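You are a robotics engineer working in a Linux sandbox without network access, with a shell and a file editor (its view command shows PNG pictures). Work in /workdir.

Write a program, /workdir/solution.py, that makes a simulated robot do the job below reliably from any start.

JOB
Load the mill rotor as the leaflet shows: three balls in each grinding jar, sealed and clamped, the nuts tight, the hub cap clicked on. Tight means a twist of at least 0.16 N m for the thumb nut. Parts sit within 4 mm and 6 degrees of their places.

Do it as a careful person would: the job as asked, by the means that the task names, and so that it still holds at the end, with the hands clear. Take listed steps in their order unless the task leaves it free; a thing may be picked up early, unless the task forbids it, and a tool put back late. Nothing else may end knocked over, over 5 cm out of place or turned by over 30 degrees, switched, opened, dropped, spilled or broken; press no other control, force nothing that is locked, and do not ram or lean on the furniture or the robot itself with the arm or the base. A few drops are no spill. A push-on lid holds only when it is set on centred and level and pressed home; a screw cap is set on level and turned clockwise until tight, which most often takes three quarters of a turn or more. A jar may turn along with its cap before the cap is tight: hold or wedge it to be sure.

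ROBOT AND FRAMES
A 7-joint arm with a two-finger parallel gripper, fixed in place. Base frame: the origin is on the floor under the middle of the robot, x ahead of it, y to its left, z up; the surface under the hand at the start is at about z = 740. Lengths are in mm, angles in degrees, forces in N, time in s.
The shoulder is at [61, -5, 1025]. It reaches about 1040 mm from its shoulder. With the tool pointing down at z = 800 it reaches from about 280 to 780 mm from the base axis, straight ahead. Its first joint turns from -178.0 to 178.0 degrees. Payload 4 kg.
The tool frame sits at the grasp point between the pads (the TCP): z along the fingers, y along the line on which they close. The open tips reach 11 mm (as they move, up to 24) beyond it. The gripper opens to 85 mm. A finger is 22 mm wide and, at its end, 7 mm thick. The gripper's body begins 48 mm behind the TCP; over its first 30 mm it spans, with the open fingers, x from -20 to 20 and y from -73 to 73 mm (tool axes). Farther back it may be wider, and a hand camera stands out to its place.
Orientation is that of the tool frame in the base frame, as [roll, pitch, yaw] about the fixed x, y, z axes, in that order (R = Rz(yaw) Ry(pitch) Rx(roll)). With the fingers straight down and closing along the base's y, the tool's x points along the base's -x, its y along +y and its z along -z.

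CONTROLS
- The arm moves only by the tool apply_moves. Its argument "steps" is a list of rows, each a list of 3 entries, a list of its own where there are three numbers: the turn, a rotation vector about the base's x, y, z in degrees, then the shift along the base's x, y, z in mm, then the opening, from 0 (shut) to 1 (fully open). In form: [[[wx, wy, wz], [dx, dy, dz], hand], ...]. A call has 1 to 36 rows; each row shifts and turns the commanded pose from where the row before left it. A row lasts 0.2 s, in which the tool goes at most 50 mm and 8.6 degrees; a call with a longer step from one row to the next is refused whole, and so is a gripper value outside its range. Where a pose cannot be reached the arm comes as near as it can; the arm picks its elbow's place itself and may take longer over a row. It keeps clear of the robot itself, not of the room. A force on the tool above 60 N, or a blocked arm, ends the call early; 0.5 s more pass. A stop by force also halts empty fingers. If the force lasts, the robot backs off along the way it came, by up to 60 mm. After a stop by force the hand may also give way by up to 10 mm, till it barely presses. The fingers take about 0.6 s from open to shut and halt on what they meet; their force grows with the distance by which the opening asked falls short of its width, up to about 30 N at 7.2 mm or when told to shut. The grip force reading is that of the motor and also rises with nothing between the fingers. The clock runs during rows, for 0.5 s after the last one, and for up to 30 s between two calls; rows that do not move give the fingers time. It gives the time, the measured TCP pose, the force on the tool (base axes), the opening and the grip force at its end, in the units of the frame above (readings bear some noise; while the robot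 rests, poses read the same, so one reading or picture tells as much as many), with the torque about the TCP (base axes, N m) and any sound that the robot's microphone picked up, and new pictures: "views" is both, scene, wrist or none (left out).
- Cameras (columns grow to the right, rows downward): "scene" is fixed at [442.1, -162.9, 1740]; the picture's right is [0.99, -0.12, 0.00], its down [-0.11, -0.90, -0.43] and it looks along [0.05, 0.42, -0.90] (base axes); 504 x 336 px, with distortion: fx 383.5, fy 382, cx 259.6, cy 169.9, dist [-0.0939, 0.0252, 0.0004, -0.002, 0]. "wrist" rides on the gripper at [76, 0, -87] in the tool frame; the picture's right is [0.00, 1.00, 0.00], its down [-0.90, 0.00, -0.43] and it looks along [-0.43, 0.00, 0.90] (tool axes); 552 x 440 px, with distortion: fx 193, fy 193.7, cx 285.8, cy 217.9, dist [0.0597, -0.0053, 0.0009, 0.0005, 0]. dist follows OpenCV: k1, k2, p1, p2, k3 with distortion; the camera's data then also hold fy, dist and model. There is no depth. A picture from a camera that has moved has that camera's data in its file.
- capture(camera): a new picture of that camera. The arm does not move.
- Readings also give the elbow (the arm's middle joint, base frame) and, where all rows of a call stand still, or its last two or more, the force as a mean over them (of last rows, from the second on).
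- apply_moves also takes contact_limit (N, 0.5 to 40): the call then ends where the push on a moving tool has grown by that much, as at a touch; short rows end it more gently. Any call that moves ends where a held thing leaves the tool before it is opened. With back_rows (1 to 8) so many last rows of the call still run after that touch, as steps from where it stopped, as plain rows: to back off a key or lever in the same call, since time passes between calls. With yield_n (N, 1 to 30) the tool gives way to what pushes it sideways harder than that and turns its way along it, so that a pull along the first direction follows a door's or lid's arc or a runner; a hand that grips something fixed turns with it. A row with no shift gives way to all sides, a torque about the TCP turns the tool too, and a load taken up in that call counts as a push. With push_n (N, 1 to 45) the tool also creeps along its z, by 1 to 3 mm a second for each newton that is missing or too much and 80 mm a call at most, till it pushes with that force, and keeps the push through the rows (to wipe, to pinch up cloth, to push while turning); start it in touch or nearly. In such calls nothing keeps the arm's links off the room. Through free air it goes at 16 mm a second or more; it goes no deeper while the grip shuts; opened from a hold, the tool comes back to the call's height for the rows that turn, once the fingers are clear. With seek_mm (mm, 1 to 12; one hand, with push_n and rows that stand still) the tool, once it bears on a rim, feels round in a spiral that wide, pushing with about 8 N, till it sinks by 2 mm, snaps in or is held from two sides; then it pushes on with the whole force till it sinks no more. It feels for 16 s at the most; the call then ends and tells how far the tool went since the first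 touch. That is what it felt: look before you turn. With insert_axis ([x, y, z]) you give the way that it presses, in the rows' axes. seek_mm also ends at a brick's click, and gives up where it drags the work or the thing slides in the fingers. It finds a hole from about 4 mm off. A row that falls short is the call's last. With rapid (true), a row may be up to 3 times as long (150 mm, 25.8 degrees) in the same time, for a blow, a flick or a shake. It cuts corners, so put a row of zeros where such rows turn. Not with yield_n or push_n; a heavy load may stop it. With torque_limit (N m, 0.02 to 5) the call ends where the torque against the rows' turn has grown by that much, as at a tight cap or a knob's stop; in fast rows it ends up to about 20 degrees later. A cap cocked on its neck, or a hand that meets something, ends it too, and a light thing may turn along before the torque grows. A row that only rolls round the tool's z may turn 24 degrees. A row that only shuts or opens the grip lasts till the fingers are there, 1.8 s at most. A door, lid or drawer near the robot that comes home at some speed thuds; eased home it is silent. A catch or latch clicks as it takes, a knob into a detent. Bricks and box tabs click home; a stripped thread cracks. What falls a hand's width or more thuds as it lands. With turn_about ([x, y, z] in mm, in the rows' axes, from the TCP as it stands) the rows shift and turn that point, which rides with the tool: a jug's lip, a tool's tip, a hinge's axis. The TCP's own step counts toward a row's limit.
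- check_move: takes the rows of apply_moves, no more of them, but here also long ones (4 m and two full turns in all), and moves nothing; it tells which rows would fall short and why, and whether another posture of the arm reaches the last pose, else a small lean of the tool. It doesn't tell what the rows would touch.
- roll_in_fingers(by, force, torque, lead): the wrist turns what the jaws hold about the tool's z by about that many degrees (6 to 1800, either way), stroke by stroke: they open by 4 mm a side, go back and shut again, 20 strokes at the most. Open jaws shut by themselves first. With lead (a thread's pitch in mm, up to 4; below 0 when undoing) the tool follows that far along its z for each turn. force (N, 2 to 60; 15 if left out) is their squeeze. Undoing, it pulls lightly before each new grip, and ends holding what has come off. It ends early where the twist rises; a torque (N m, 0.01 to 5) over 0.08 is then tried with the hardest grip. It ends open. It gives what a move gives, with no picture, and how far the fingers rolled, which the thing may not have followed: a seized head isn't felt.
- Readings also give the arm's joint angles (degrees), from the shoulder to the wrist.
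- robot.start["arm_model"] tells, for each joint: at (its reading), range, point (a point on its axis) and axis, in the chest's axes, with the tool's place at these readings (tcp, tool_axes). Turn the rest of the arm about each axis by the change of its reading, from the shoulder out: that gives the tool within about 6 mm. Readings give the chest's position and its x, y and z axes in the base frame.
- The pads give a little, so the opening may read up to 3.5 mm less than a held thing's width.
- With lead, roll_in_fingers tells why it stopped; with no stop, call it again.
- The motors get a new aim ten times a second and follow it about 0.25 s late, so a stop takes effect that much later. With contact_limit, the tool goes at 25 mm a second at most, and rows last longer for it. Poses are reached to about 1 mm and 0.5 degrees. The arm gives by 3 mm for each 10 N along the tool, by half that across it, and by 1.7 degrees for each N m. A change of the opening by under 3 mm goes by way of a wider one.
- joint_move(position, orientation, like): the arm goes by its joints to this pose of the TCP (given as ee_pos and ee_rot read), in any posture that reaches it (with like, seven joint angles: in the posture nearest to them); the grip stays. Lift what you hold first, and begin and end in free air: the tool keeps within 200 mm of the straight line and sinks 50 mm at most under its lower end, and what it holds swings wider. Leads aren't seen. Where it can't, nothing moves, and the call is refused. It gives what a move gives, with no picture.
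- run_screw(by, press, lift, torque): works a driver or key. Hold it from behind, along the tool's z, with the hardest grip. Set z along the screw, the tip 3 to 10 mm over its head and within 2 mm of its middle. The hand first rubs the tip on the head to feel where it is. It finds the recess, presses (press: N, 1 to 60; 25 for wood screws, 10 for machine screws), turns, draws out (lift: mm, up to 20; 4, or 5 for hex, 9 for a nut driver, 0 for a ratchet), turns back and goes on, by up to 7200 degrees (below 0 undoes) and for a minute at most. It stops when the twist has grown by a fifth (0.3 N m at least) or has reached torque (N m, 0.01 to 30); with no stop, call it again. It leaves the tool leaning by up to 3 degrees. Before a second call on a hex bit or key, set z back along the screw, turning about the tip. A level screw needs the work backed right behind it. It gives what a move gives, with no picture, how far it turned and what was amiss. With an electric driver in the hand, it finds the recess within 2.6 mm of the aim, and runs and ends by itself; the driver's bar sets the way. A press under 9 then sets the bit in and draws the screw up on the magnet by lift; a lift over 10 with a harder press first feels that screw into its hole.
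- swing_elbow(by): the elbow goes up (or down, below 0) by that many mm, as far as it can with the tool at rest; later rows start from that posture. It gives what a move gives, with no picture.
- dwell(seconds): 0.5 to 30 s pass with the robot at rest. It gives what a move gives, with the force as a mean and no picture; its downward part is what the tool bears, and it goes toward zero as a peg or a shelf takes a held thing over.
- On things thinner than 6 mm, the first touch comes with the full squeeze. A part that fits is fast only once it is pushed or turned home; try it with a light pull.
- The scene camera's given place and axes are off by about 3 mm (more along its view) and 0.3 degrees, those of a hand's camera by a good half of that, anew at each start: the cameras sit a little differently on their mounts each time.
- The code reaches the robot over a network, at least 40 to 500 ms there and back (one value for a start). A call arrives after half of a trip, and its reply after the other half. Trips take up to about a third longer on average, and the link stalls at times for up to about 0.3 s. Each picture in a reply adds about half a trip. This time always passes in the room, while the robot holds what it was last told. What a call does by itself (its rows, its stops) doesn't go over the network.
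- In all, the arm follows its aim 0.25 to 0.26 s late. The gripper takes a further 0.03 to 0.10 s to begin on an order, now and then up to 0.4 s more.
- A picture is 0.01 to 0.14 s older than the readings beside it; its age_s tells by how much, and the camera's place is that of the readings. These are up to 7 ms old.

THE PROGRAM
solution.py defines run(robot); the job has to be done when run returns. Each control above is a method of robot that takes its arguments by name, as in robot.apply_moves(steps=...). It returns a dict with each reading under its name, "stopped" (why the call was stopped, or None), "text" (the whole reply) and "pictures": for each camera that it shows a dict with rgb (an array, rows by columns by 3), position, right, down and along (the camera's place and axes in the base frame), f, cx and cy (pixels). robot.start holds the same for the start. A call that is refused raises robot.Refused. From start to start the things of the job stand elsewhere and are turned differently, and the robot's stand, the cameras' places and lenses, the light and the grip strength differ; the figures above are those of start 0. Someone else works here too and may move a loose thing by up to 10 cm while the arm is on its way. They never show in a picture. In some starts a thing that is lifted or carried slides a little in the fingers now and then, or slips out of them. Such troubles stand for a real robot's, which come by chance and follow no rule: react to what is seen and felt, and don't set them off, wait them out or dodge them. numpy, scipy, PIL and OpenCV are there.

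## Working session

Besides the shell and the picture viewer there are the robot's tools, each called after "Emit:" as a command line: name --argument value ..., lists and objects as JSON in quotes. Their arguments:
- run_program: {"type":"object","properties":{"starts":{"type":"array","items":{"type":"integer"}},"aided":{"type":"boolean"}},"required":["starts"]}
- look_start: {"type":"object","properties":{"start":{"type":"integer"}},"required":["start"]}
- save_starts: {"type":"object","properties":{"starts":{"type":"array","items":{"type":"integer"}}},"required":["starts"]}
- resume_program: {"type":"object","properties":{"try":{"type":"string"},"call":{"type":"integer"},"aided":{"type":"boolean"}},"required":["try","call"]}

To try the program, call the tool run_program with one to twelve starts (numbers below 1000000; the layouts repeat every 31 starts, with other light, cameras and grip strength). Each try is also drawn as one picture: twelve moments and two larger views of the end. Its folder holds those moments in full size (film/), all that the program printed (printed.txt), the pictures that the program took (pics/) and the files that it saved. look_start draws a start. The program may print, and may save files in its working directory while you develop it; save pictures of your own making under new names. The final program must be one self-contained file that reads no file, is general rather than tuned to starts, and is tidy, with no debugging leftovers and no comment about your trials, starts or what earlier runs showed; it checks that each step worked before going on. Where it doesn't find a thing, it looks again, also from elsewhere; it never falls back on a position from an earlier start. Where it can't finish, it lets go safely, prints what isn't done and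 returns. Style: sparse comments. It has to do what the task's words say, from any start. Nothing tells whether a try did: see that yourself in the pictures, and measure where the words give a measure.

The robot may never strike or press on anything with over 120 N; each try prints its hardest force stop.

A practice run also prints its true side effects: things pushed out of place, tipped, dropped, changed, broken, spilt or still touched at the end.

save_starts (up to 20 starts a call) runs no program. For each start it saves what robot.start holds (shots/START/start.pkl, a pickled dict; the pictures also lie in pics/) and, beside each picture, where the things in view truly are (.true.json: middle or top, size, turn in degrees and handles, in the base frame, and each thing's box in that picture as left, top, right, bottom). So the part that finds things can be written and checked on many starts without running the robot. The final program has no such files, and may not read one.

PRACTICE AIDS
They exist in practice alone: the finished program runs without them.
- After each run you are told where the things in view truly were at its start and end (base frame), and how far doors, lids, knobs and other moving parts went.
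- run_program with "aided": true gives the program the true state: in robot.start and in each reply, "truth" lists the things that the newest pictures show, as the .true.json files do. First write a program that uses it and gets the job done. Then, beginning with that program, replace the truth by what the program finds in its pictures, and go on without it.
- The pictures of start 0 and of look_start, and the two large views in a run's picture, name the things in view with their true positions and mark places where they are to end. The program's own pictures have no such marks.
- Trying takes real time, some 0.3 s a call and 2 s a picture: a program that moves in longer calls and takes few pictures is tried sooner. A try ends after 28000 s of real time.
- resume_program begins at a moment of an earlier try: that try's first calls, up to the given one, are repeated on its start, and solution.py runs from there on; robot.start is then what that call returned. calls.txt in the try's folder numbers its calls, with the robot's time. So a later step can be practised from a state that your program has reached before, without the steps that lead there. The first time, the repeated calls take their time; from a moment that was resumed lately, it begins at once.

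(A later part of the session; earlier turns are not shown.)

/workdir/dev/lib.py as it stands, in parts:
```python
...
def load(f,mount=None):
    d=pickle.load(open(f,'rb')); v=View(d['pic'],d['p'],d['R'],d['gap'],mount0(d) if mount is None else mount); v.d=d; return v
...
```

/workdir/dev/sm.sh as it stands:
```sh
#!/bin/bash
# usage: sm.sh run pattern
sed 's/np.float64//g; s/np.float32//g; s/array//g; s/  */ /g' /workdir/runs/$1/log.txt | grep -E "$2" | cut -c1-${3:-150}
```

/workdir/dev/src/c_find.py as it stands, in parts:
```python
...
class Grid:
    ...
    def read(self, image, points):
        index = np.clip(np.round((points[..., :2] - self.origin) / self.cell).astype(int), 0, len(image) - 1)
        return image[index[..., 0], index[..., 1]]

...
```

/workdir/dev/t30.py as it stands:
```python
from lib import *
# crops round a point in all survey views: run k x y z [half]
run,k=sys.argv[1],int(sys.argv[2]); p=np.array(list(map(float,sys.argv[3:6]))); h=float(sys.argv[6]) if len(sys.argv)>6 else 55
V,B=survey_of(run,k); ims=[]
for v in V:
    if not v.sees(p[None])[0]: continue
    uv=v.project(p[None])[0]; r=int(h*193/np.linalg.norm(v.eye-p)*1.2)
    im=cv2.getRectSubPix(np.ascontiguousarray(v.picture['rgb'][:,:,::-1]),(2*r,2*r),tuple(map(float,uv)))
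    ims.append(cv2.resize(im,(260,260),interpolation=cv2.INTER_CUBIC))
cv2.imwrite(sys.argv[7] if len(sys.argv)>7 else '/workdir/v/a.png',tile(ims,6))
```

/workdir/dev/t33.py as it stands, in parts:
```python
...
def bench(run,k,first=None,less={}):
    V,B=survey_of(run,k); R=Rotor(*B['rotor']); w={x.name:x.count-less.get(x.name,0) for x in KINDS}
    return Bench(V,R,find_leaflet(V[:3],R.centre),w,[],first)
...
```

Emit:
run_program --starts '[44,46,52,53,54,55,56,57,58,59,60,61]'

```text
start 44: the program ran to its end; ended at 2251 s after 674 calls; force stops 0; side effects: bm nut1 on the floor; picture: runs/030_start44/film.png
truly, at the start (base frame, mm): mill rotor middle [517.0, 232.0, 798.0], turned -42.0 degrees; grinding jar middle [438.0, 388.0, 767.0], turned 76.0 degrees; grinding ball middle [301.0, 130.0, 748.0], turned 180.0 degrees; grinding ball middle [317.0, 204.0, 748.0], turned 90.0 degrees; grinding ball middle [437.0, 108.0, 756.0], turned 125.0 degrees; seal ring middle [214.0, 307.0, 758.0], turned 46.0 degrees; grinding jar lid middle [364.0, 322.0, 751.0], turned -166.0 degrees; clamp bar middle [653.0, 162.0, 746.0], turned -49.0 degrees; grinding jar middle [412.0, 521.0, 767.0], turned -179.0 degrees; grinding ball middle [665.0, 59.0, 748.0], turned 39.0 degrees; grinding ball middle [374.0, 432.0, 748.0], turned -167.0 degrees; grinding ball middle [286.0, 172.0, 748.0], turned 102.0 degrees; seal ring middle [273.0, 250.0, 758.0], turned 46.0 degrees; grinding jar lid middle [277.0, 378.0, 751.0], turned 133.0 degrees; clamp bar middle [746.0, 109.0, 746.0], turned -41.0 degrees; hub cap middle [536.0, 40.0, 749.0], turned -175.0 degrees
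truly, at the end (base frame, mm): mill rotor middle [517.0, 232.0, 798.0], turned -42.0 degrees; grinding jar middle [561.0, 193.0, 791.0], turned 61.0 degrees; seal ring middle [475.0, 272.0, 810.0], turned 68.0 degrees; grinding jar lid middle [560.0, 193.0, 824.0], turned -167.0 degrees; clamp bar middle [560.0, 193.0, 841.0], turned -43.0 degrees; grinding jar middle [475.0, 271.0, 791.0], turned -171.0 degrees; grinding jar lid middle [475.0, 271.0, 824.0], turned 131.0 degrees; clamp bar middle [474.0, 271.0, 841.0], turned -42.0 degrees; hub cap middle [517.0, 232.0, 789.0], turned -174.0 degrees; thumb nut middle [531.0, 161.0, 856.0], turned -17.0 degrees; thumb nut middle [548.0, -1112.0, 8.0], turned 73.0 degrees; thumb nut middle [589.0, 225.0, 856.0], turned 167.0 degrees; thumb nut middle [445.0, 239.0, 856.0], turned -27.0 degrees; seal rest middle [244.0, 266.0, 750.0], turned -47.0 degrees; ball rest middle [412.0, 100.0, 744.0], turned -45.0 degrees
Trying again: the seal ring has shifted in the fingers
Trying again: stopped in row 12: the held thing left the tool; the commanded pose is now the measured one
Trying again: the fallen thumb nut is not where it was seen
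Trying again: the fallen thumb nut is not where it was seen
Trying again: the fallen thumb nut is not where it was seen
Trying again: the fingers did not close on the thumb nut
Trying again: the fallen thumb nut is not where it was seen
Trying again: the fallen thumb nut is not where it was seen
Trying again: there is no way to take the thumb nut
Trying again: there is no way to take the thumb nut
Trying again: the fingers did not close on the thumb nut
Trying again: there is no way to take the thumb nut
Trying again: there is no way to take the thumb nut
Trying again: the fingers do not get round the thumb nut
Not done: thumb nut

start 46: the program ran to its end; ended at 902 s after 428 calls; force stops 0; side effects: none; picture: runs/030_start46/film.png
truly, at the start (base frame, mm): mill rotor middle [632.0, 215.0, 798.0], turned -46.0 degrees; grinding jar middle [562.0, 394.0, 767.0], turned 162.0 degrees; grinding ball middle [301.0, 207.0, 748.0], turned 169.0 degrees; grinding ball middle [535.0, 113.0, 756.0], turned 177.0 degrees; grinding ball middle [593.0, 42.0, 756.0], turned 74.0 degrees; seal ring middle [333.0, 273.0, 758.0], turned 67.0 degrees; grinding jar lid middle [478.0, 299.0, 751.0], turned 40.0 degrees; clamp bar middle [771.0, 136.0, 746.0], turned -46.0 degrees; grinding jar middle [449.0, 467.0, 767.0], turned 95.0 degrees; grinding ball middle [488.0, 20.0, 748.0], turned -74.0 degrees; grinding ball middle [427.0, 119.0, 748.0], turned -13.0 degrees; grinding ball middle [444.0, 42.0, 748.0], turned 143.0 degrees; seal ring middle [408.0, 241.0, 758.0], turned 67.0 degrees; grinding jar lid middle [417.0, 368.0, 751.0], turned 50.0 degrees; clamp bar middle [787.0, 70.0, 746.0], turned 129.0 degrees; hub cap middle [590.0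, -69.0, 749.0], turned 29.0 degrees
truly, at the end (base frame, mm): mill rotor middle [632.0, 215.0, 798.0], turned -46.0 degrees; grinding jar middle [672.0, 173.0, 791.0], turned 150.0 degrees; seal ring middle [593.0, 257.0, 810.0], turned 68.0 degrees; grinding jar lid middle [673.0, 173.0, 824.0], turned 40.0 degrees; clamp bar middle [592.0, 257.0, 841.0], turned -46.0 degrees; grinding jar middle [592.0, 257.0, 791.0], turned 81.0 degrees; seal ring middle [672.0, 172.0, 810.0], turned 70.0 degrees; grinding jar lid middle [593.0, 255.0, 824.0], turned 26.0 degrees; clamp bar middle [673.0, 174.0, 841.0], turned 134.0 degrees; hub cap middle [632.0, 215.0, 789.0], turned 28.0 degrees; thumb nut middle [561.0, 227.0, 856.0], turned -149.0 degrees; thumb nut middle [642.0, 144.0, 856.0], turned 87.0 degrees; thumb nut middle [704.0, 203.0, 856.0], turned -161.0 degrees; thumb nut middle [623.0, 287.0, 856.0], turned 130.0 degrees; leaflet middle [800.0, 379.0, 873.0], turned -45.0 degrees; ball rest middle [538.0, 79.0, 744.0], turned -46.0 degrees
The rotor is loaded.

start 52: the program ran to its end; ended at 1015 s after 448 calls; force stops 0; side effects: none; picture: runs/030_start52/film.png
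truly, at the start (base frame, mm): mill rotor middle [651.0, 219.0, 798.0], turned -47.0 degrees; grinding jar middle [520.0, 347.0, 767.0], turned -37.0 degrees; grinding ball middle [411.0, 135.0, 748.0], turned -1.0 degrees; grinding ball middle [475.0, 165.0, 748.0], turned 84.0 degrees; grinding ball middle [525.0, -32.0, 748.0], turned 91.0 degrees; seal ring middle [327.0, 276.0, 758.0], turned 41.0 degrees; grinding jar lid middle [459.0, 277.0, 751.0], turned -71.0 degrees; clamp bar middle [792.0, 124.0, 746.0], turned 139.0 degrees; grinding jar middle [474.0, 427.0, 767.0], turned -104.0 degrees; grinding ball middle [447.0, 59.0, 748.0], turned 5.0 degrees; grinding ball middle [363.0, 335.0, 748.0], turned 36.0 degrees; grinding ball middle [682.0, -59.0, 748.0], turned 116.0 degrees; seal ring middle [380.0, 214.0, 758.0], turned 41.0 degrees; grinding jar lid middle [421.0, 350.0, 751.0], turned 45.0 degrees; clamp bar middle [839.0, 81.0, 746.0], turned -39.0 degrees; hub cap middle [734.0, -49.0, 749.0], turned 126.0 degrees
truly, at the end (base frame, mm): mill rotor middle [651.0, 219.0, 798.0], turned -47.0 degrees; grinding jar middle [612.0, 262.0, 791.0], turned -39.0 degrees; seal ring middle [613.0, 262.0, 810.0], turned 40.0 degrees; grinding jar lid middle [691.0, 177.0, 824.0], turned -70.0 degrees; clamp bar middle [690.0, 177.0, 841.0], turned 133.0 degrees; grinding jar middle [690.0, 178.0, 791.0], turned -53.0 degrees; seal ring middle [691.0, 178.0, 810.0], turned 42.0 degrees; grinding jar lid middle [613.0, 263.0, 824.0], turned 46.0 degrees; clamp bar middle [612.0, 263.0, 841.0], turned -47.0 degrees; hub cap middle [651.0, 219.0, 789.0], turned 125.0 degrees; thumb nut middle [722.0, 206.0, 856.0], turned -151.0 degrees; thumb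 nut middle [643.0, 291.0, 856.0], turned -80.0 degrees; thumb nut middle [659.0, 147.0, 856.0], turned -131.0 degrees; thumb nut middle [580.0, 232.0, 856.0], turned 34.0 degrees; leaflet middle [800.0, 379.0, 873.0], turned -45.0 degrees; ball rest middle [508.0, 86.0, 744.0], turned -45.0 degrees
The rotor is loaded.

start 53: the program ran to its end; ended at 1100 s after 479 calls; force stops 0; side effects: none; picture: runs/030_start53/film.png
truly, at the start (base frame, mm): mill rotor middle [719.0, 120.0, 798.0], turned -51.0 degrees; grinding jar middle [607.0, 283.0, 767.0], turned -160.0 degrees; grinding ball middle [469.0, 17.0, 748.0], turned 124.0 degrees; grinding ball middle [595.0, 191.0, 748.0], turned -23.0 degrees; grinding ball middle [730.0, -65.0, 748.0], turned 79.0 degrees; seal ring middle [417.0, 166.0, 758.0], turned 43.0 degrees; grinding jar lid middle [551.0, 227.0, 751.0], turned 41.0 degrees; clamp bar middle [836.0, 23.0, 746.0], turned -39.0 degrees; grinding jar middle [623.0, 438.0, 767.0], turned 159.0 degrees; grinding ball middle [590.0, -93.0, 748.0], turned -157.0 degrees; grinding ball middle [723.0, -191.0, 748.0], turned -153.0 degrees; grinding ball middle [557.0, 89.0, 756.0], turned 107.0 degrees; seal ring middle [473.0, 106.0, 758.0], turned 43.0 degrees; grinding jar lid middle [493.0, 292.0, 751.0], turned 50.0 degrees; clamp bar middle [868.0, -41.0, 746.0], turned -30.0 degrees; hub cap middle [968.0, 26.0, 749.0], turned -125.0 degrees
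truly, at the end (base frame, mm): mill rotor middle [719.0, 120.0, 798.0], turned -51.0 degrees; grinding jar middle [756.0, 75.0, 791.0], turned -141.0 degrees; seal ring middle [755.0, 75.0, 810.0], turned 44.0 degrees; grinding jar lid middle [755.0, 75.0, 824.0], turned 42.0 degrees; clamp bar middle [756.0, 75.0, 841.0], turned -51.0 degrees; grinding jar middle [683.0, 166.0, 791.0], turned -133.0 degrees; seal ring middle [682.0, 164.0, 810.0], turned 43.0 degrees; grinding jar lid middle [684.0, 165.0, 824.0], turned 50.0 degrees; clamp bar middle [683.0, 167.0, 841.0], turned -52.0 degrees; hub cap middle [719.0, 120.0, 789.0], turned -146.0 degrees; thumb nut middle [789.0, 102.0, 856.0], turned 71.0 degrees; thumb nut middle [716.0, 192.0, 856.0], turned -84.0 degrees; thumb nut middle [649.0, 138.0, 856.0], turned -22.0 degrees; thumb nut middle [721.0, 48.0, 856.0], turned 142.0 degrees; leaflet middle [871.0, 308.0, 873.0], turned -45.0 degrees; ball rest middle [583.0, 19.0, 744.0], turned -45.0 degrees
The rotor is loaded.

start 54: the program ran to its end; ended at 1047 s after 465 calls; force stops 0; side effects: none; picture: runs/030_start54/film.png
truly, at the start (base frame, mm): mill rotor middle [584.0, 244.0, 798.0], turned -48.0 degrees; grinding jar middle [539.0, 431.0, 767.0], turned -130.0 degrees; grinding ball middle [482.0, 70.0, 756.0], turned -85.0 degrees; grinding ball middle [243.0, 287.0, 748.0], turned -177.0 degrees; grinding ball middle [691.0, 45.0, 748.0], turned -116.0 degrees; seal ring middle [316.0, 244.0, 758.0], turned 45.0 degrees; grinding jar lid middle [451.0, 326.0, 751.0], turned 38.0 degrees; clamp bar middle [732.0, 176.0, 746.0], turned -33.0 degrees; grinding jar middle [472.0, 478.0, 767.0], turned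 62.0 degrees; grinding ball middle [431.0, 426.0, 748.0], turned 64.0 degrees; grinding ball middle [681.0, 109.0, 748.0], turned 119.0 degrees; grinding ball middle [540.0, 37.0, 748.0], turned -74.0 degrees; seal ring middle [374.0, 187.0, 758.0], turned 45.0 degrees; grinding jar lid middle [377.0, 384.0, 751.0], turned 168.0 degrees; clamp bar middle [857.0, 152.0, 746.0], turned -50.0 degrees; hub cap middle [627.0, 3.0, 749.0], turned -43.0 degrees
truly, at the end (base frame, mm): mill rotor middle [584.0, 245.0, 798.0], turned -48.0 degrees; grinding jar middle [624.0, 202.0, 791.0], turned -123.0 degrees; seal ring middle [544.0, 288.0, 810.0], turned 47.0 degrees; grinding jar lid middle [625.0, 201.0, 824.0], turned 38.0 degrees; clamp bar middle [624.0, 202.0, 841.0], turned -48.0 degrees; grinding jar middle [544.0, 287.0, 791.0], turned 63.0 degrees; seal ring middle [623.0, 202.0, 810.0], turned 44.0 degrees; grinding jar lid middle [545.0, 288.0, 824.0], turned 169.0 degrees; clamp bar middle [545.0, 288.0, 841.0], turned -48.0 degrees; hub cap middle [584.0, 245.0, 789.0], turned -43.0 degrees; thumb nut middle [591.0, 173.0, 856.0], turned 165.0 degrees; thumb nut middle [655.0, 230.0, 856.0], turned -11.0 degrees; thumb nut middle [577.0, 316.0, 856.0], turned 69.0 degrees; thumb nut middle [513.0, 259.0, 856.0], turned 24.0 degrees; leaflet middle [765.0, 414.0, 873.0], turned -45.0 degrees; ball rest middle [472.0, 122.0, 744.0], turned -45.0 degrees
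Trying again: stopped in row 9: the held thing left the tool; the commanded pose is now the measured one
The rotor is loaded.

start 55: the program ran to its end; ended at 1068 s after 449 calls; force stops 0; side effects: none; picture: runs/030_start55/film.png
truly, at the start (base frame, mm): mill rotor middle [645.0, 289.0, 798.0], turned -45.0 degrees; grinding jar middle [584.0, 451.0, 767.0], turned -143.0 degrees; grinding ball middle [516.0, 195.0, 754.0], turned 21.0 degrees; grinding ball middle [628.0, -27.0, 748.0], turned -142.0 degrees; grinding ball middle [448.0, 191.0, 756.0], turned -156.0 degrees; seal ring middle [323.0, 330.0, 758.0], turned 42.0 degrees; grinding jar lid middle [513.0, 397.0, 751.0], turned -8.0 degrees; clamp bar middle [765.0, 143.0, 746.0], turned -50.0 degrees; grinding jar middle [511.0, 519.0, 767.0], turned 10.0 degrees; grinding ball middle [522.0, 146.0, 756.0], turned 123.0 degrees; grinding ball middle [584.0, 63.0, 748.0], turned -9.0 degrees; grinding ball middle [386.0, 188.0, 748.0], turned -157.0 degrees; seal ring middle [377.0, 269.0, 758.0], turned 42.0 degrees; grinding jar lid middle [432.0, 344.0, 751.0], turned 38.0 degrees; clamp bar middle [819.0, 118.0, 746.0], turned -38.0 degrees; hub cap middle [623.0, 27.0, 749.0], turned -50.0 degrees
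truly, at the end (base frame, mm): mill rotor middle [645.0, 289.0, 798.0], turned -45.0 degrees; grinding jar middle [687.0, 249.0, 791.0], turned -147.0 degrees; seal ring middle [603.0, 332.0, 810.0], turned 45.0 degrees; grinding jar lid middle [688.0, 250.0, 824.0], turned -7.0 degrees; clamp bar middle [687.0, 249.0, 841.0], turned -46.0 degrees; grinding jar middle [603.0, 331.0, 791.0], turned 7.0 degrees; seal ring middle [687.0, 249.0, 810.0], turned 43.0 degrees; grinding jar lid middle [603.0, 331.0, 824.0], turned 37.0 degrees; clamp bar middle [605.0, 331.0, 841.0], turned -45.0 degrees; hub cap middle [645.0, 289.0, 789.0], turned -52.0 degrees; thumb nut middle [574.0, 300.0, 856.0], turned 150.0 degrees; thumb nut middle [717.0, 278.0, 856.0], turned 102.0 degrees; thumb nut middle [635.0, 361.0, 856.0], turned 11.0 degrees; thumb nut middle [656.0, 218.0, 856.0], turned 106.0 degrees; leaflet middle [800.0, 449.0, 873.0], turned -45.0 degrees; ball rest middle [502.0, 180.0, 744.0], turned -41.0 degrees
The rotor is loaded.

start 56: the program ran to its end; ended at 1084 s after 480 calls; force stops 0; side effects: none; picture: runs/030_start56/film.png
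truly, at the start (base frame, mm): mill rotor middle [674.0, 305.0, 798.0], turned -46.0 degrees; grinding jar middle [603.0, 480.0, 767.0], turned 40.0 degrees; grinding ball middle [560.0, 430.0, 748.0], turned -58.0 degrees; grinding ball middle [711.0, 104.0, 748.0], turned 151.0 degrees; grinding ball middle [690.0, 134.0, 748.0], turned -165.0 degrees; seal ring middle [380.0, 377.0, 758.0], turned 45.0 degrees; grinding jar lid middle [497.0, 382.0, 751.0], turned 21.0 degrees; clamp bar middle [774.0, 146.0, 746.0], turned -116.0 degrees; grinding jar middle [537.0, 531.0, 767.0], turned -148.0 degrees; grinding ball middle [649.0, 148.0, 748.0], turned -38.0 degrees; grinding ball middle [421.0, 238.0, 748.0], turned 119.0 degrees; grinding ball middle [538.0, 119.0, 756.0], turned -99.0 degrees; seal ring middle [438.0, 319.0, 758.0], turned 45.0 degrees; grinding jar lid middle [445.0, 470.0, 751.0], turned 40.0 degrees; clamp bar middle [880.0, 190.0, 746.0], turned 119.0 degrees; hub cap middle [602.0, 13.0, 749.0], turned -12.0 degrees
truly, at the end (base frame, mm): mill rotor middle [674.0, 305.0, 798.0], turned -46.0 degrees; grinding jar middle [634.0, 347.0, 791.0], turned 26.0 degrees; seal ring middle [634.0, 347.0, 810.0], turned 46.0 degrees; grinding jar lid middle [715.0, 263.0, 824.0], turned 22.0 degrees; clamp bar middle [714.0, 264.0, 841.0], turned -46.0 degrees; grinding jar middle [715.0, 264.0, 791.0], turned -90.0 degrees; seal ring middle [716.0, 265.0, 810.0], turned 47.0 degrees; grinding jar lid middle [635.0, 346.0, 824.0], turned 41.0 degrees; clamp bar middle [635.0, 347.0, 841.0], turned 134.0 degrees; hub cap middle [674.0, 305.0, 789.0], turned -12.0 degrees; thumb nut middle [745.0, 293.0, 856.0], turned -93.0 degrees;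 thumb nut middle [683.0, 233.0, 856.0], turned -86.0 degrees; thumb nut middle [665.0, 377.0, 856.0], turned 111.0 degrees; thumb nut middle [603.0, 317.0, 856.0], turned -41.0 degrees; leaflet middle [836.0, 485.0, 873.0], turned -45.0 degrees; ball rest middle [521.0, 193.0, 744.0], turned -50.0 degrees
Trying again: the jar is not where it was seen
The rotor is loaded.

start 57: the program ran to its end; ended at 1043 s after 446 calls; force stops 0; side effects: none; picture: runs/030_start57/film.png
truly, at the start (base frame, mm): mill rotor middle [679.0, 231.0, 798.0], turned -49.0 degrees; grinding jar middle [582.0, 360.0, 767.0], turned 134.0 degrees; grinding ball middle [528.0, 392.0, 748.0], turned 115.0 degrees; grinding ball middle [525.0, 65.0, 748.0], turned -160.0 degrees; grinding ball middle [411.0, 162.0, 748.0], turned 10.0 degrees; seal ring middle [372.0, 287.0, 758.0], turned 46.0 degrees; grinding jar lid middle [484.0, 292.0, 751.0], turned 62.0 degrees; clamp bar middle [834.0, 140.0, 746.0], turned -43.0 degrees; grinding jar middle [507.0, 485.0, 767.0], turned -91.0 degrees; grinding ball middle [677.0, 21.0, 748.0], turned -37.0 degrees; grinding ball middle [337.0, 230.0, 748.0], turned 98.0 degrees; grinding ball middle [627.0, -40.0, 748.0], turned -146.0 degrees; seal ring middle [431.0, 230.0, 758.0], turned 46.0 degrees; grinding jar lid middle [433.0, 395.0, 751.0], turned 44.0 degrees; clamp bar middle [847.0, 93.0, 746.0], turned -45.0 degrees; hub cap middle [692.0, -49.0, 749.0], turned -40.0 degrees
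truly, at the end (base frame, mm): mill rotor middle [679.0, 230.0, 798.0], turned -49.0 degrees; grinding jar middle [718.0, 188.0, 791.0], turned 136.0 degrees; seal ring middle [718.0, 188.0, 810.0], turned 44.0 degrees; grinding jar lid middle [718.0, 188.0, 824.0], turned 63.0 degrees; clamp bar middle [718.0, 187.0, 841.0], turned -49.0 degrees; grinding jar middle [642.0, 274.0, 791.0], turned -138.0 degrees; seal ring middle [642.0, 275.0, 810.0], turned 45.0 degrees; grinding jar lid middle [640.0, 274.0, 824.0], turned 43.0 degrees; clamp bar middle [641.0, 275.0, 841.0], turned -49.0 degrees; hub cap middle [679.0, 230.0, 789.0], turned -40.0 degrees; thumb nut middle [750.0, 215.0, 856.0], turned 156.0 degrees; thumb nut middle [685.0, 158.0, 856.0], turned 3.0 degrees; thumb nut middle [673.0, 302.0, 856.0], turned -58.0 degrees; thumb nut middle [609.0, 246.0, 856.0], turned 115.0 degrees; leaflet middle [787.0, 449.0, 873.0], turned -44.0 degrees; ball rest middle [543.0, 122.0, 744.0], turned -45.0 degrees
The rotor is loaded.

start 58: the program ran to its end; ended at 963 s after 429 calls; force stops 0; side effects: none; picture: runs/030_start58/film.png
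truly, at the start (base frame, mm): mill rotor middle [547.0, 177.0, 798.0], turned -98.0 degrees; grinding jar middle [578.0, 340.0, 767.0], turned -23.0 degrees; grinding ball middle [318.0, 72.0, 748.0], turned -6.0 degrees; grinding ball middle [463.0, -3.0, 748.0], turned -1.0 degrees; grinding ball middle [375.0, 209.0, 756.0], turned -76.0 degrees; seal ring middle [387.0, 429.0, 758.0], turned -13.0 degrees; grinding jar lid middle [493.0, 339.0, 751.0], turned 6.0 degrees; clamp bar middle [577.0, 14.0, 746.0], turned -85.0 degrees; grinding jar middle [579.0, 455.0, 767.0], turned 132.0 degrees; grinding ball middle [643.0, 390.0, 748.0], turned -87.0 degrees; grinding ball middle [299.0, 358.0, 748.0], turned 172.0 degrees; grinding ball middle [322.0, 112.0, 748.0], turned -50.0 degrees; seal ring middle [369.0, 349.0, 758.0], turned -13.0 degrees; grinding jar lid middle [476.0, 464.0, 751.0], turned 21.0 degrees; clamp bar middle [600.0, -52.0, 746.0], turned -90.0 degrees; hub cap middle [415.0, -34.0, 749.0], turned 77.0 degrees
truly, at the end (base frame, mm): mill rotor middle [547.0, 177.0, 798.0], turned -98.0 degrees; grinding jar middle [539.0, 119.0, 791.0], turned -42.0 degrees; seal ring middle [539.0, 119.0, 810.0], turned -17.0 degrees; grinding jar lid middle [555.0, 236.0, 824.0], turned 8.0 degrees; clamp bar middle [539.0, 119.0, 841.0], turned -98.0 degrees; grinding jar middle [556.0, 235.0, 791.0], turned 131.0 degrees; seal ring middle [556.0, 234.0, 810.0], turned -11.0 degrees; grinding jar lid middle [539.0, 119.0, 824.0], turned 22.0 degrees; clamp bar middle [556.0, 233.0, 841.0], turned -98.0 degrees; hub cap middle [547.0, 177.0, 789.0], turned 76.0 degrees; thumb nut middle [598.0, 228.0, 856.0], turned -49.0 degrees; thumb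 nut middle [513.0, 241.0, 856.0], turned -170.0 degrees; thumb nut middle [496.0, 126.0, 856.0], turned -167.0 degrees; thumb nut middle [581.0, 113.0, 856.0], turned -47.0 degrees; leaflet middle [784.0, 202.0, 873.0], turned -90.0 degrees; ball rest middle [349.0, 211.0, 744.0], turned -93.0 degrees
The rotor is loaded.

start 59: the program ran to its end; ended at 914 s after 428 calls; force stops 0; side effects: none; picture: runs/030_start59/film.png
truly, at the start (base frame, mm): mill rotor middle [515.0, 322.0, 798.0], turned -44.0 degrees; grinding jar middle [440.0, 485.0, 767.0], turned 136.0 degrees; grinding ball middle [524.0, 152.0, 748.0], turned 61.0 degrees; grinding ball middle [474.0, 119.0, 748.0], turned -1.0 degrees; grinding ball middle [734.0, 169.0, 748.0], turned 77.0 degrees; seal ring middle [219.0, 390.0, 758.0], turned 45.0 degrees; grinding jar lid middle [348.0, 387.0, 751.0], turned 147.0 degrees; clamp bar middle [649.0, 226.0, 746.0], turned -56.0 degrees; grinding jar middle [367.0, 537.0, 767.0], turned 113.0 degrees; grinding ball middle [256.0, 264.0, 748.0], turned 40.0 degrees; grinding ball middle [402.0, 433.0, 748.0], turned -86.0 degrees; grinding ball middle [597.0, 122.0, 748.0], turned -33.0 degrees; seal ring middle [277.0, 332.0, 758.0], turned 45.0 degrees; grinding jar lid middle [292.0, 451.0, 751.0], turned 1.0 degrees; clamp bar middle [671.0, 108.0, 746.0], turned 132.0 degrees; hub cap middle [329.0, 282.0, 749.0], turned -122.0 degrees
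truly, at the end (base frame, mm): mill rotor middle [515.0, 322.0, 798.0], turned -44.0 degrees; grinding jar middle [558.0, 282.0, 791.0], turned 144.0 degrees; seal ring middle [474.0, 363.0, 810.0], turned 44.0 degrees; grinding jar lid middle [556.0, 282.0, 824.0], turned 148.0 degrees; clamp bar middle [557.0, 282.0, 841.0], turned -44.0 degrees; grinding jar middle [474.0, 363.0, 791.0], turned 114.0 degrees; seal ring middle [558.0, 282.0, 810.0], turned 43.0 degrees; grinding jar lid middle [474.0, 363.0, 824.0], turned -1.0 degrees; clamp bar middle [472.0, 362.0, 841.0], turned 136.0 degrees; hub cap middle [515.0, 322.0, 789.0], turned -123.0 degrees; thumb nut middle [443.0, 332.0, 856.0], turned 19.0 degrees; thumb nut middle [503.0, 394.0, 856.0], turned -78.0 degrees; thumb nut middle [527.0, 251.0, 856.0], turned -15.0 degrees; leaflet middle [688.0, 483.0, 873.0], turned -44.0 degrees; ball rest middle [402.0, 192.0, 744.0], turned -45.0 degrees; seal rest middle [248.0, 361.0, 750.0], turned -45.0 degrees
The rotor is loaded.

start 60: the program ran to its end; ended at 984 s after 423 calls; force stops 0; side effects: none; picture: runs/030_start60/film.png
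truly, at the start (base frame, mm): mill rotor middle [671.0, 118.0, 798.0], turned -42.0 degrees; grinding jar middle [571.0, 258.0, 767.0], turned 38.0 degrees; grinding ball middle [392.0, 49.0, 748.0], turned -67.0 degrees; grinding ball middle [623.0, -61.0, 748.0], turned 38.0 degrees; grinding ball middle [474.0, -55.0, 748.0], turned 134.0 degrees; seal ring middle [389.0, 182.0, 758.0], turned 36.0 degrees; grinding jar lid middle [516.0, 189.0, 751.0], turned 151.0 degrees; clamp bar middle [819.0, 40.0, 746.0], turned -69.0 degrees; grinding jar middle [526.0, 337.0, 767.0], turned -122.0 degrees; grinding ball middle [650.0, -97.0, 748.0], turned 105.0 degrees; grinding ball middle [572.0, 19.0, 748.0], turned 51.0 degrees; grinding ball middle [497.0, 39.0, 756.0], turned -111.0 degrees; seal ring middle [438.0, 116.0, 758.0], turned 36.0 degrees; grinding jar lid middle [467.0, 272.0, 751.0], turned 53.0 degrees; clamp bar middle [832.0, -44.0, 746.0], turned 130.0 degrees; hub cap middle [663.0, -151.0, 749.0], turned 65.0 degrees
truly, at the end (base frame, mm): mill rotor middle [670.0, 118.0, 798.0], turned -40.0 degrees; grinding jar middle [714.0, 81.0, 791.0], turned 64.0 degrees; seal ring middle [627.0, 156.0, 810.0], turned 38.0 degrees; grinding jar lid middle [714.0, 81.0, 824.0], turned 150.0 degrees; clamp bar middle [715.0, 81.0, 841.0], turned -40.0 degrees; grinding jar middle [626.0, 156.0, 791.0], turned -122.0 degrees; seal ring middle [714.0, 80.0, 810.0], turned 36.0 degrees; grinding jar lid middle [627.0, 156.0, 824.0], turned 55.0 degrees; clamp bar middle [627.0, 156.0, 841.0], turned 140.0 degrees; hub cap middle [670.0, 118.0, 789.0], turned 67.0 degrees; thumb nut middle [598.0, 123.0, 856.0], turned 84.0 degrees; thumb nut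 middle [687.0, 48.0, 856.0], turned -4.0 degrees; thumb nut middle [742.0, 114.0, 856.0], turned -113.0 degrees; thumb nut middle [653.0, 189.0, 856.0], turned 82.0 degrees; leaflet middle [836.0, 273.0, 873.0], turned -45.0 degrees; ball rest middle [534.0, -16.0, 744.0], turned -45.0 degrees
The rotor is loaded.

start 61: the program ran to its end; ended at 1091 s after 451 calls; force stops 0; side effects: none; picture: runs/030_start61/film.png
truly, at the start (base frame, mm): mill rotor middle [622.0, 230.0, 798.0], turned 47.0 degrees; grinding jar middle [545.0, 395.0, 767.0], turned -165.0 degrees; grinding ball middle [481.0, 154.0, 756.0], turned 153.0 degrees; grinding ball middle [450.0, 245.0, 748.0], turned 49.0 degrees; grinding ball middle [584.0, -73.0, 748.0], turned -28.0 degrees; seal ring middle [305.0, 306.0, 758.0], turned 41.0 degrees; grinding jar lid middle [471.0, 304.0, 751.0], turned -51.0 degrees; clamp bar middle [696.0, 87.0, 746.0], turned -44.0 degrees; grinding jar middle [436.0, 450.0, 767.0], turned -146.0 degrees; grinding ball middle [415.0, 83.0, 748.0], turned 10.0 degrees; grinding ball middle [247.0, 265.0, 748.0], turned -13.0 degrees; grinding ball middle [445.0, 57.0, 748.0], turned -135.0 degrees; seal ring middle [359.0, 245.0, 758.0], turned 41.0 degrees; grinding jar lid middle [377.0, 363.0, 751.0], turned -16.0 degrees; clamp bar middle [745.0, 63.0, 746.0], turned 144.0 degrees; hub cap middle [598.0, 53.0, 749.0], turned 39.0 degrees
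truly, at the end (base frame, mm): mill rotor middle [622.0, 230.0, 798.0], turned 47.0 degrees; grinding jar middle [662.0, 272.0, 791.0], turned -165.0 degrees; seal ring middle [663.0, 272.0, 810.0], turned 39.0 degrees; grinding jar lid middle [663.0, 273.0, 824.0], turned -53.0 degrees; clamp bar middle [681.0, 101.0, 751.0], turned -44.0 degrees; grinding jar middle [584.0, 187.0, 791.0], turned -170.0 degrees; seal ring middle [585.0, 187.0, 810.0], turned 5.0 degrees; grinding jar lid middle [583.0, 188.0, 824.0], turned -15.0 degrees; clamp bar middle [583.0, 188.0, 841.0], turned -133.0 degrees; hub cap middle [622.0, 230.0, 789.0], turned 53.0 degrees; thumb nut middle [546.0, -23.0, 748.0], turned 102.0 degrees; thumb nut middle [627.0, -13.0, 748.0], turned -72.0 degrees; thumb nut middle [489.0, 3.0, 748.0], turned -11.0 degrees; thumb nut middle [938.0, 194.0, 748.0], turned -119.0 degrees; ball rest middle [478.0, 124.0, 744.0], turned -41.0 degrees; leaflet middle [752.0, 411.0, 873.0], turned -46.0 degrees
Trying again: stopped in row 7: the held thing left the tool; the commanded pose is now the measured one
Trying again: the clamp bar is not where it was seen
Trying again: no loose clamp bar is to be seen
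Trying again: there is no way to take the clamp bar
Trying again: no loose clamp bar is to be seen
Trying again: no loose clamp bar is to be seen
Trying again: no loose clamp bar is to be seen
Trying again: no loose clamp bar is to be seen
Trying again: there is no way to take the clamp bar
Trying again: no loose clamp bar is to be seen
Trying again: no loose clamp bar is to be seen
Trying again: no loose clamp bar is to be seen
Trying again: no loose clamp bar is to be seen
Not done: clamp bar, thumb nut, thumb nut, thumb nut, thumb nut
```

```bash
cd /workdir/dev; cat > t46.py <<'E'
import glob,re,pickle,numpy as np,sys
for f in sorted(glob.glob('/workdir/runs/0[123]*/calls.log')):
    run=f.split('/')[-2]; L=open(f).read().split('\n')
    hits=[i for i,l in enumerate(L) if 'left the tool' in l]
    if not hits: continue
    try: B=pickle.load(open(sorted(glob.glob(f'/workdir/runs/{run}/*bench.pkl'))[0],'rb'))
    except Exception: continue
    c=B['rotor'][0]
    log=open(f.replace('calls.log','log.txt')).read().split('\n'); kinds=[]; last=''
    for l in log:
        if l.startswith('PLAN') or l.startswith('RIGHT'): last=l[:16]
        if 'TROUBLE' in l and 'left the tool' in l: kinds.append(last)
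    for i,k in zip(hits,kinds):
        p=lambda l: np.array(re.findall(r'\[(.*?)\]',l)[0].split(),float)
        a=p(L[i]); b=p(L[i-1])
        print(run,k.ljust(16),'h',round(a[2]-740),'from rotor',round(np.hypot(*(a-c)[:2])),'moved',round(np.hypot(*(a-b)[:2])),'rows',L[i].split()[2],re.findall(r'row \d+',L[i])[0])
E
python3 t46.py
```

```text
017_start10 PLAN lid (58.0,  h 59 from rotor 275 moved 0 rows 4 row 3
017_start11 PLAN lid (58.0,  h 171 from rotor 143 moved 127 rows 13 row 9
017_start11 PLAN thumb nut ( h 173 from rotor 227 moved 67 rows 15 row 7
020_start10 PLAN jar (58.0,  h 177 from rotor 228 moved 50 rows 14 row 8
020_start25 PLAN thumb nut ( h 183 from rotor 261 moved 21 rows 23 row 7
020_start26 PLAN thumb nut ( h 172 from rotor 206 moved 31 rows 16 row 8
026_start10 PLAN seal ring ( h 115 from rotor 58 moved 3 rows 4 row 4
026_start10 PLAN seal ring ( h 157 from rotor 55 moved 262 rows 15 row 13
026_start20 PLAN thumb nut ( h 41 from rotor 197 moved 0 rows 4 row 2
026_start25 PLAN thumb nut ( h 43 from rotor 219 moved 0 rows 4 row 2
026_start25 PLAN thumb nut ( h 179 from rotor 151 moved 12 rows 33 row 8
027_start10 PLAN thumb nut ( h 173 from rotor 96 moved 130 rows 10 row 10
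027_start20 PLAN clamp bar ( h 171 from rotor 93 moved 70 rows 9 row 8
027_start20 PLAN clamp bar ( h 170 from rotor 83 moved 148 rows 14 row 9
027_start26 PLAN ball (58.0, h 168 from rotor 220 moved 16 rows 13 row 6
028_start26 PLAN clamp bar ( h 173 from rotor 165 moved 54 rows 13 row 7
028_start30 PLAN jar (-58.0, h 174 from rotor 139 moved 51 rows 13 row 7
028_start30 PLAN thumb nut ( h 84 from rotor 262 moved 3 rows 33 row 3
028_start30 PLAN thumb nut ( h 41 from rotor 243 moved 1 rows 4 row 3
028_start38 PLAN lid (58.0,  h 165 from rotor 85 moved 74 rows 7 row 7
028_start39 PLAN lid (58.0,  h 172 from rotor 89 moved 90 rows 10 row 9
028_start39 PLAN thumb nut ( h 176 from rotor 36 moved 219 rows 14 row 11
029_start44 PLAN thumb nut ( h 42 from rotor 271 moved 1 rows 13 row 1
029_start44 PLAN thumb nut ( h 44 from rotor 249 moved 0 rows 17 row 2
029_start44 PLAN thumb nut ( h 181 from rotor 322 moved 32 rows 26 row 7
029_start49 PLAN clamp bar ( h 169 from rotor 81 moved 71 rows 9 row 8
029_start50 PLAN lid (-58.0, h 53 from rotor 277 moved 0 rows 4 row 3
029_start50 PLAN lid (-58.0, h 179 from rotor 50 moved 269 rows 15 row 12
029_start51 PLAN thumb nut ( h 41 from rotor 318 moved 0 rows 4 row 3
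030_start44 PLAN thumb nut ( h 170 from rotor 34 moved 244 rows 13 row 12
030_start54 PLAN thumb nut ( h 178 from rotor 132 moved 124 rows 16 row 9
030_start61 PLAN clamp bar ( h 172 from rotor 152 moved 12 rows 18 row 7
```

```bash
cd /workdir/dev; python3 t30.py 030_start61 1 681 101 751 75; ./sm.sh 030_start61 "^ clamp|TROUBLE|PLAN clamp|hover clamp" 200 | head -12; ./sm.sh 030_start44 "^ thumb|TROUBLE|PLAN thumb|RIGHT" 200 | head -32
```

```text
 clamp bar 0.82[696. 87. 740.] 0.76[745. 63. 740.] 0.23[258. 194. 740.] 
PLAN clamp bar (-58.0, 0.0) 2.1 False (22, 2, 14, 0, 0, 0) 46 -43
hover clamp bar [696.02 86.85 740. ] [(([-0.1, -0.2, 0. ]), 0.76)] 0.75
TROUBLE stopped in row 7: the held thing left the tool; the commanded pose is now the measured one 
 clamp bar 0.78[745. 63. 740.] 0.25[259. 193. 740.] 0.19[680. 99. 740.] 
PLAN clamp bar (-58.0, 0.0) 2.0 False (22, 2, 14, 0, 0, 0) 54 137
hover clamp bar [745.18 62.78 740. ] [(([-0.14, -0.39, 0. ]), 0.74)] 0.73
PLAN clamp bar (58.0, 0.0) 1.5 False (22, 2, 14, 0, 0, 0) 135 137
hover clamp bar [259.45 192.93 740. ] []
TROUBLE the clamp bar is not where it was seen 
 clamp bar 0.20[680. 100. 740.] 0.16[1003. -179. 740.] 
TROUBLE no loose clamp bar is to be seen 
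 thumb nut 0.97[833. 64. 740.] 0.95[511. -39. 740.] 0.93[626. 12. 740.] 0.91[467. -10. 740.] 0.24[763. -66. 740.] 
TROUBLE the seal ring has shifted in the fingers 
PLAN thumb nut (-58.0, 43.0) 3.7 False (28.5, 3, 14, 0, 0, 0) 66 163
PLAN thumb nut (-58.0, -43.0) 2.7 False (28.5, 3, 14, 0, 0, 0) 125 167
PLAN thumb nut (58.0, 43.0) 2.9 False (28.5, 3, 14, 0, 0, 0) 124 176
TROUBLE stopped in row 12: the held thing left the tool; the commanded pose is now the measured one 
 thumb nut 0.99[833. 64. 740.] 0.37[233. 293. 762.]87 0.36[190. 283. 762.]84
PLAN thumb nut (58.0, 43.0) 6.4 False (28.5, 3, 14, 16, 0, 0) 40 176
TROUBLE the fallen thumb nut is not where it was seen 
 thumb nut 0.39[242. 304. 756.]96 0.38[192. 305. 755.]94
TROUBLE the fallen thumb nut is not where it was seen 
 thumb nut 0.46[1045. -237. 747.]48
TROUBLE the fallen thumb nut is not where it was seen 
 thumb nut 0.43[238. 327. 755.]92 0.35[203. 293. 755.]94
RIGHT thumb nut [225.8 329.48 754.21] 90 62 16.4 [28.4 10.21 14. 0. 8. 0. ] 62 -> [573.07 22.17 768.23] 64 60 29.88967861400198
TROUBLE the fingers did not close on the thumb nut 
 thumb nut 0.28[1051. -244. 754.]89
TROUBLE the fallen thumb nut is not where it was seen 
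 thumb nut 0.35[256. 256. 753.]80 0.33[296. 221. 763.]91
TROUBLE the fallen thumb nut is not where it was seen 
 thumb nut 0.53[ 888. -266. 751.]64 0.33[287. 237. 755.]93
TROUBLE there is no way to take the thumb nut 
 thumb nut 0.49[ 839. -270. 754.]90 0.37[184. 319. 754.]87
TROUBLE there is no way to take the thumb nut 
 thumb nut 0.40[238. 324. 762.]88 0.35[256. 262. 754.]90
RIGHT thumb nut [226.09 326.25 754.23] 89 61 24.3 [ 28.4 2. 14. -30. 8. 0. ] 61 -> [363.64 422.42 764.31] -37 60 -0.5086015543996041
TROUBLE the fingers did not close on the thumb nut 
 thumb nut 0.49[ 773. -293. 748.]50 0.32[198. 300. 749.]56
TROUBLE there is no way to take the thumb nut 
 thumb nut 0.39[234. 283. 753.]80 0.37[284. 223. 754.]91
TROUBLE there is no way to take the thumb nut 
 thumb nut 0.36[194. 272. 762.]88 0.35[251. 234. 755.]92
```

View /workdir/v/a.png

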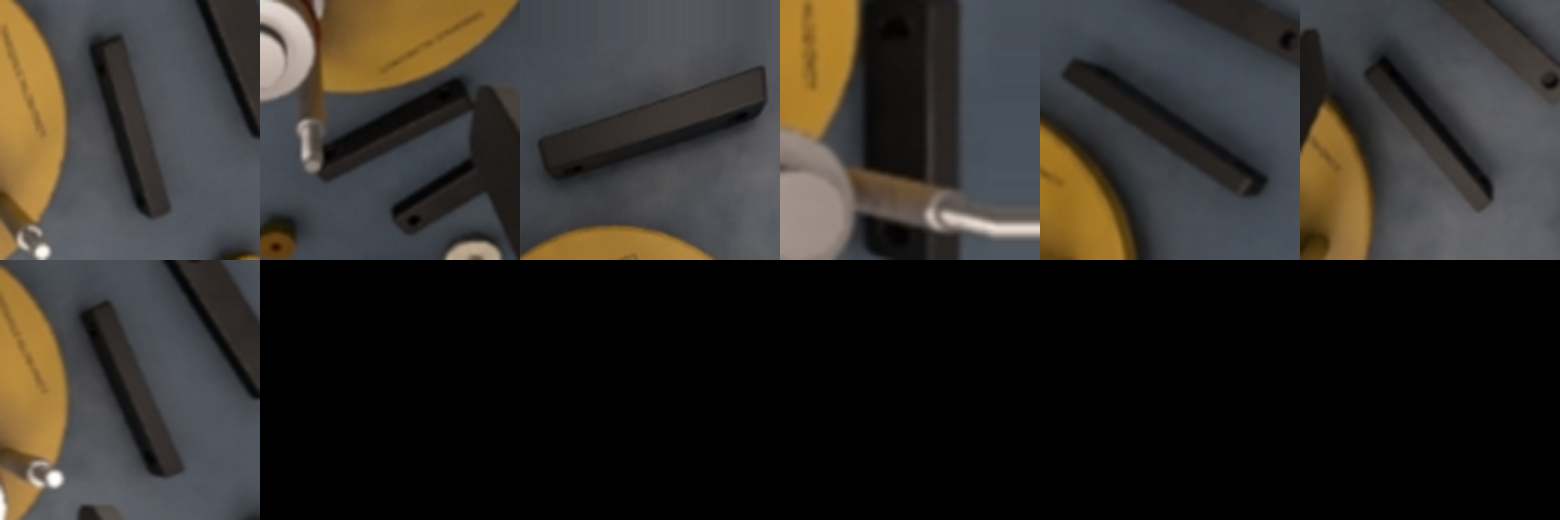

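```bash
cd /workdir/dev; cat drop.py; cat t43.py; cat ed.py; cat build.py; grep -n "" /workdir/runs/030_start61/calls.txt | sed -n '1,5p'; grep -n "left the tool" /workdir/runs/030_start61/calls.log | cut -c1-80; ./sm.sh 030_start61 "done t=|TROUBLE|bench" | head -24
```

```text
def tumble(job, kind, t1, t2, high):
    """dev: puts a part down tilted."""
    arm = job.arm
    best = None
    for part in [p for p in job.bench.parts if p.kind is kind and not getattr(p, 'gone', 0) and not getattr(p, 'lean', 0)]:
        around = job.obstacles(part)
        w, low = {'lid': (53, 2), 'jar': (52, 22)}.get(kind.name, kind.grips[0])
        g = Grasp(w, low, 12, t1, 0, 0)
        c, pose = best_pose(partial(g.pose, part.foot), g.points(), around, headings_for(part), arm.aim.heading)
        if pose is not None and (best is None or c < best[0]): best = (c, part, g, pose, around)
    if best is None: log('no tumble', kind.name); return
    c, part, g, pose, around = best
    spots = job.free_spots(part, around)
    opts = []
    for s in spots[::1]:
        for h in np.arange(-120, 121, 20) + azimuth(s.foot):
            p = g._replace(tilt=t2, low=high + 6).pose(s.foot, h)
            if p.reachable(4) and p.shifted(40 * UP).reachable(): opts.append((around.risk(p, g.points()) + RNG.random() * 3 + 3 * p.strain, p, s))
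    c, put, s = min(opts, key=lambda o: o[0], default=(math.inf, 0, 0))
    if c == math.inf: log('no put'); return
    job.pick(Plan(0, part, s, g, pose, put))
    low = (job.held.shell @ put.axes.T + put.tcp)[:, 2].min() - TABLE
    put = put.shifted(UP * max(high - low, 0))
    job.travel(put, 25)
    arm.follow([put], 10, still=1)
    job.let_go()
    arm.follow([arm.aim.shifted(UP * 70).within_reach()], 20)
    q = Part(kind, s.foot); q.gone = 1; job.bench.parts.append(q)
    job.bumps += [s.foot + UP * 50 + 22 * way(a) for a in range(0, 360, 30)]
    log('TUMBLED', kind.name, t1, t2, high, s.foot)
    return s.foot

def make_mess(job):
    global RNG
    RNG = np.random.default_rng(int(abs(job.arm.tcp[1]) * 10))
    job.survey()
    job.first_bench.as_found = [Part(p.kind, p.foot, p.yaw, p.score) for p in job.bench.parts]
    out = []
    for kind in [(JAR, NUT, CAP), (LID, NUT, CAP), (JAR, LID, CAP), (NUT, LID, JAR)][RNG.integers(4)]:
        t1, t2, high = [(-30, 60, 2), (-30, 60, 2), (-35, 70, 6), (-30, 60, 2), (60, -30, 2), (-35, 70, 15)][RNG.integers(6)]
        try: out.append((kind, tumble(job, kind, t1, t2, high)))
        except Trouble as t:
            log('mess trouble', t); job.back_off()
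    job.bumps = []
    return out

def run(robot):
    job = Job(robot)
    make_mess(job)
    for _ in range(2):
        job.survey()
        for part in [p for p in job.bench.parts if p.lean]:
            try: job.stand_up(part); log('STOOD', part.kind.name)
            except Trouble as t:
                log('TROUBLE', t); job.back_off(); break
        else: break
    job.arm.draw_in()
from lib import *
for run,k,n in (('027_start26',1,8),('027_start26',2,8),('027_start26',3,8),('027_start30',1,18),('027_start30',2,18),('027_start30',3,18)):
    j=job_of(run,k,n); t=time.time()
    try:
        plan,staged=j.choose(j.todo[0]); print(run,k,j.todo[0].kind.name,plan.part.foot,round(plan.cost,1),staged,tuple(plan.grasp),round(plan.pick.heading),round(time.time()-t,1))
    except Lost as e: print(run,k,e,[p.foot for p in j.bench.parts if p.kind is j.todo[0].kind])
def sub(f,a,b,n=1):
    p='/workdir/dev/src/'+f.replace('.py','')+'.py'; s=open(p).read(); assert s.count(a)>=1,(f,a); assert n!=1 or s.count(a)==1,(f,a,s.count(a)); open(p,'w').write(s.replace(a,b))
def between(f,a,z,b):
    p='/workdir/dev/src/'+f.replace('.py','')+'.py'; s=open(p).read(); i=s.index(a); j=s.index(z,i) if z else len(s); open(p,'w').write(s[:i]+b+s[j:])
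import glob,sys
final='final' in sys.argv
out=''
for f in sorted(glob.glob('/workdir/dev/src/*.py')):
    if final and f.endswith('z_debug.py'): continue
    out+=''.join(l for l in open(f) if not(final and '#DBG' in l))
compile(out,'solution.py','exec')
open('/workdir/solution.py','w').write(out); print(len(out.splitlines()),'lines')
1:1 0.9 s apply_moves
2:2 8.7 s joint_move
3:3 8.8 s capture
4:4 11.4 s apply_moves
5:5 13.6 s apply_moves
176:176 316.9 18  [686.7  92.6 912.1] [180.0, -0.2, 40.0] F [0.2, 0.9, 0.3] [-0.
[10 bench t=37 call 13]
[13 done t=78 call 27]
[16 done t=100 call 38]
[19 done t=122 call 51]
[36 done t=245 call 133]
[39 done t=267 call 145]
[42 done t=286 call 156]
[45 done t=306 call 169]
TROUBLE stopped in row 7: the held thing left the tool; the commanded pose is now the measured one 
[56 bench t=352 call 192]
[59 done t=387 call 204]
TROUBLE the clamp bar is not where it was seen 
[71 bench t=431 call 222]
TROUBLE no loose clamp bar is to be seen 
[86 bench t=492 call 243]
TROUBLE there is no way to take the clamp bar 
[101 bench t=552 call 264]
TROUBLE no loose clamp bar is to be seen 
[116 bench t=614 call 285]
TROUBLE no loose clamp bar is to be seen 
[131 bench t=674 call 306]
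TROUBLE no loose clamp bar is to be seen 
[146 bench t=742 call 327]
TROUBLE no loose clamp bar is to be seen 
```

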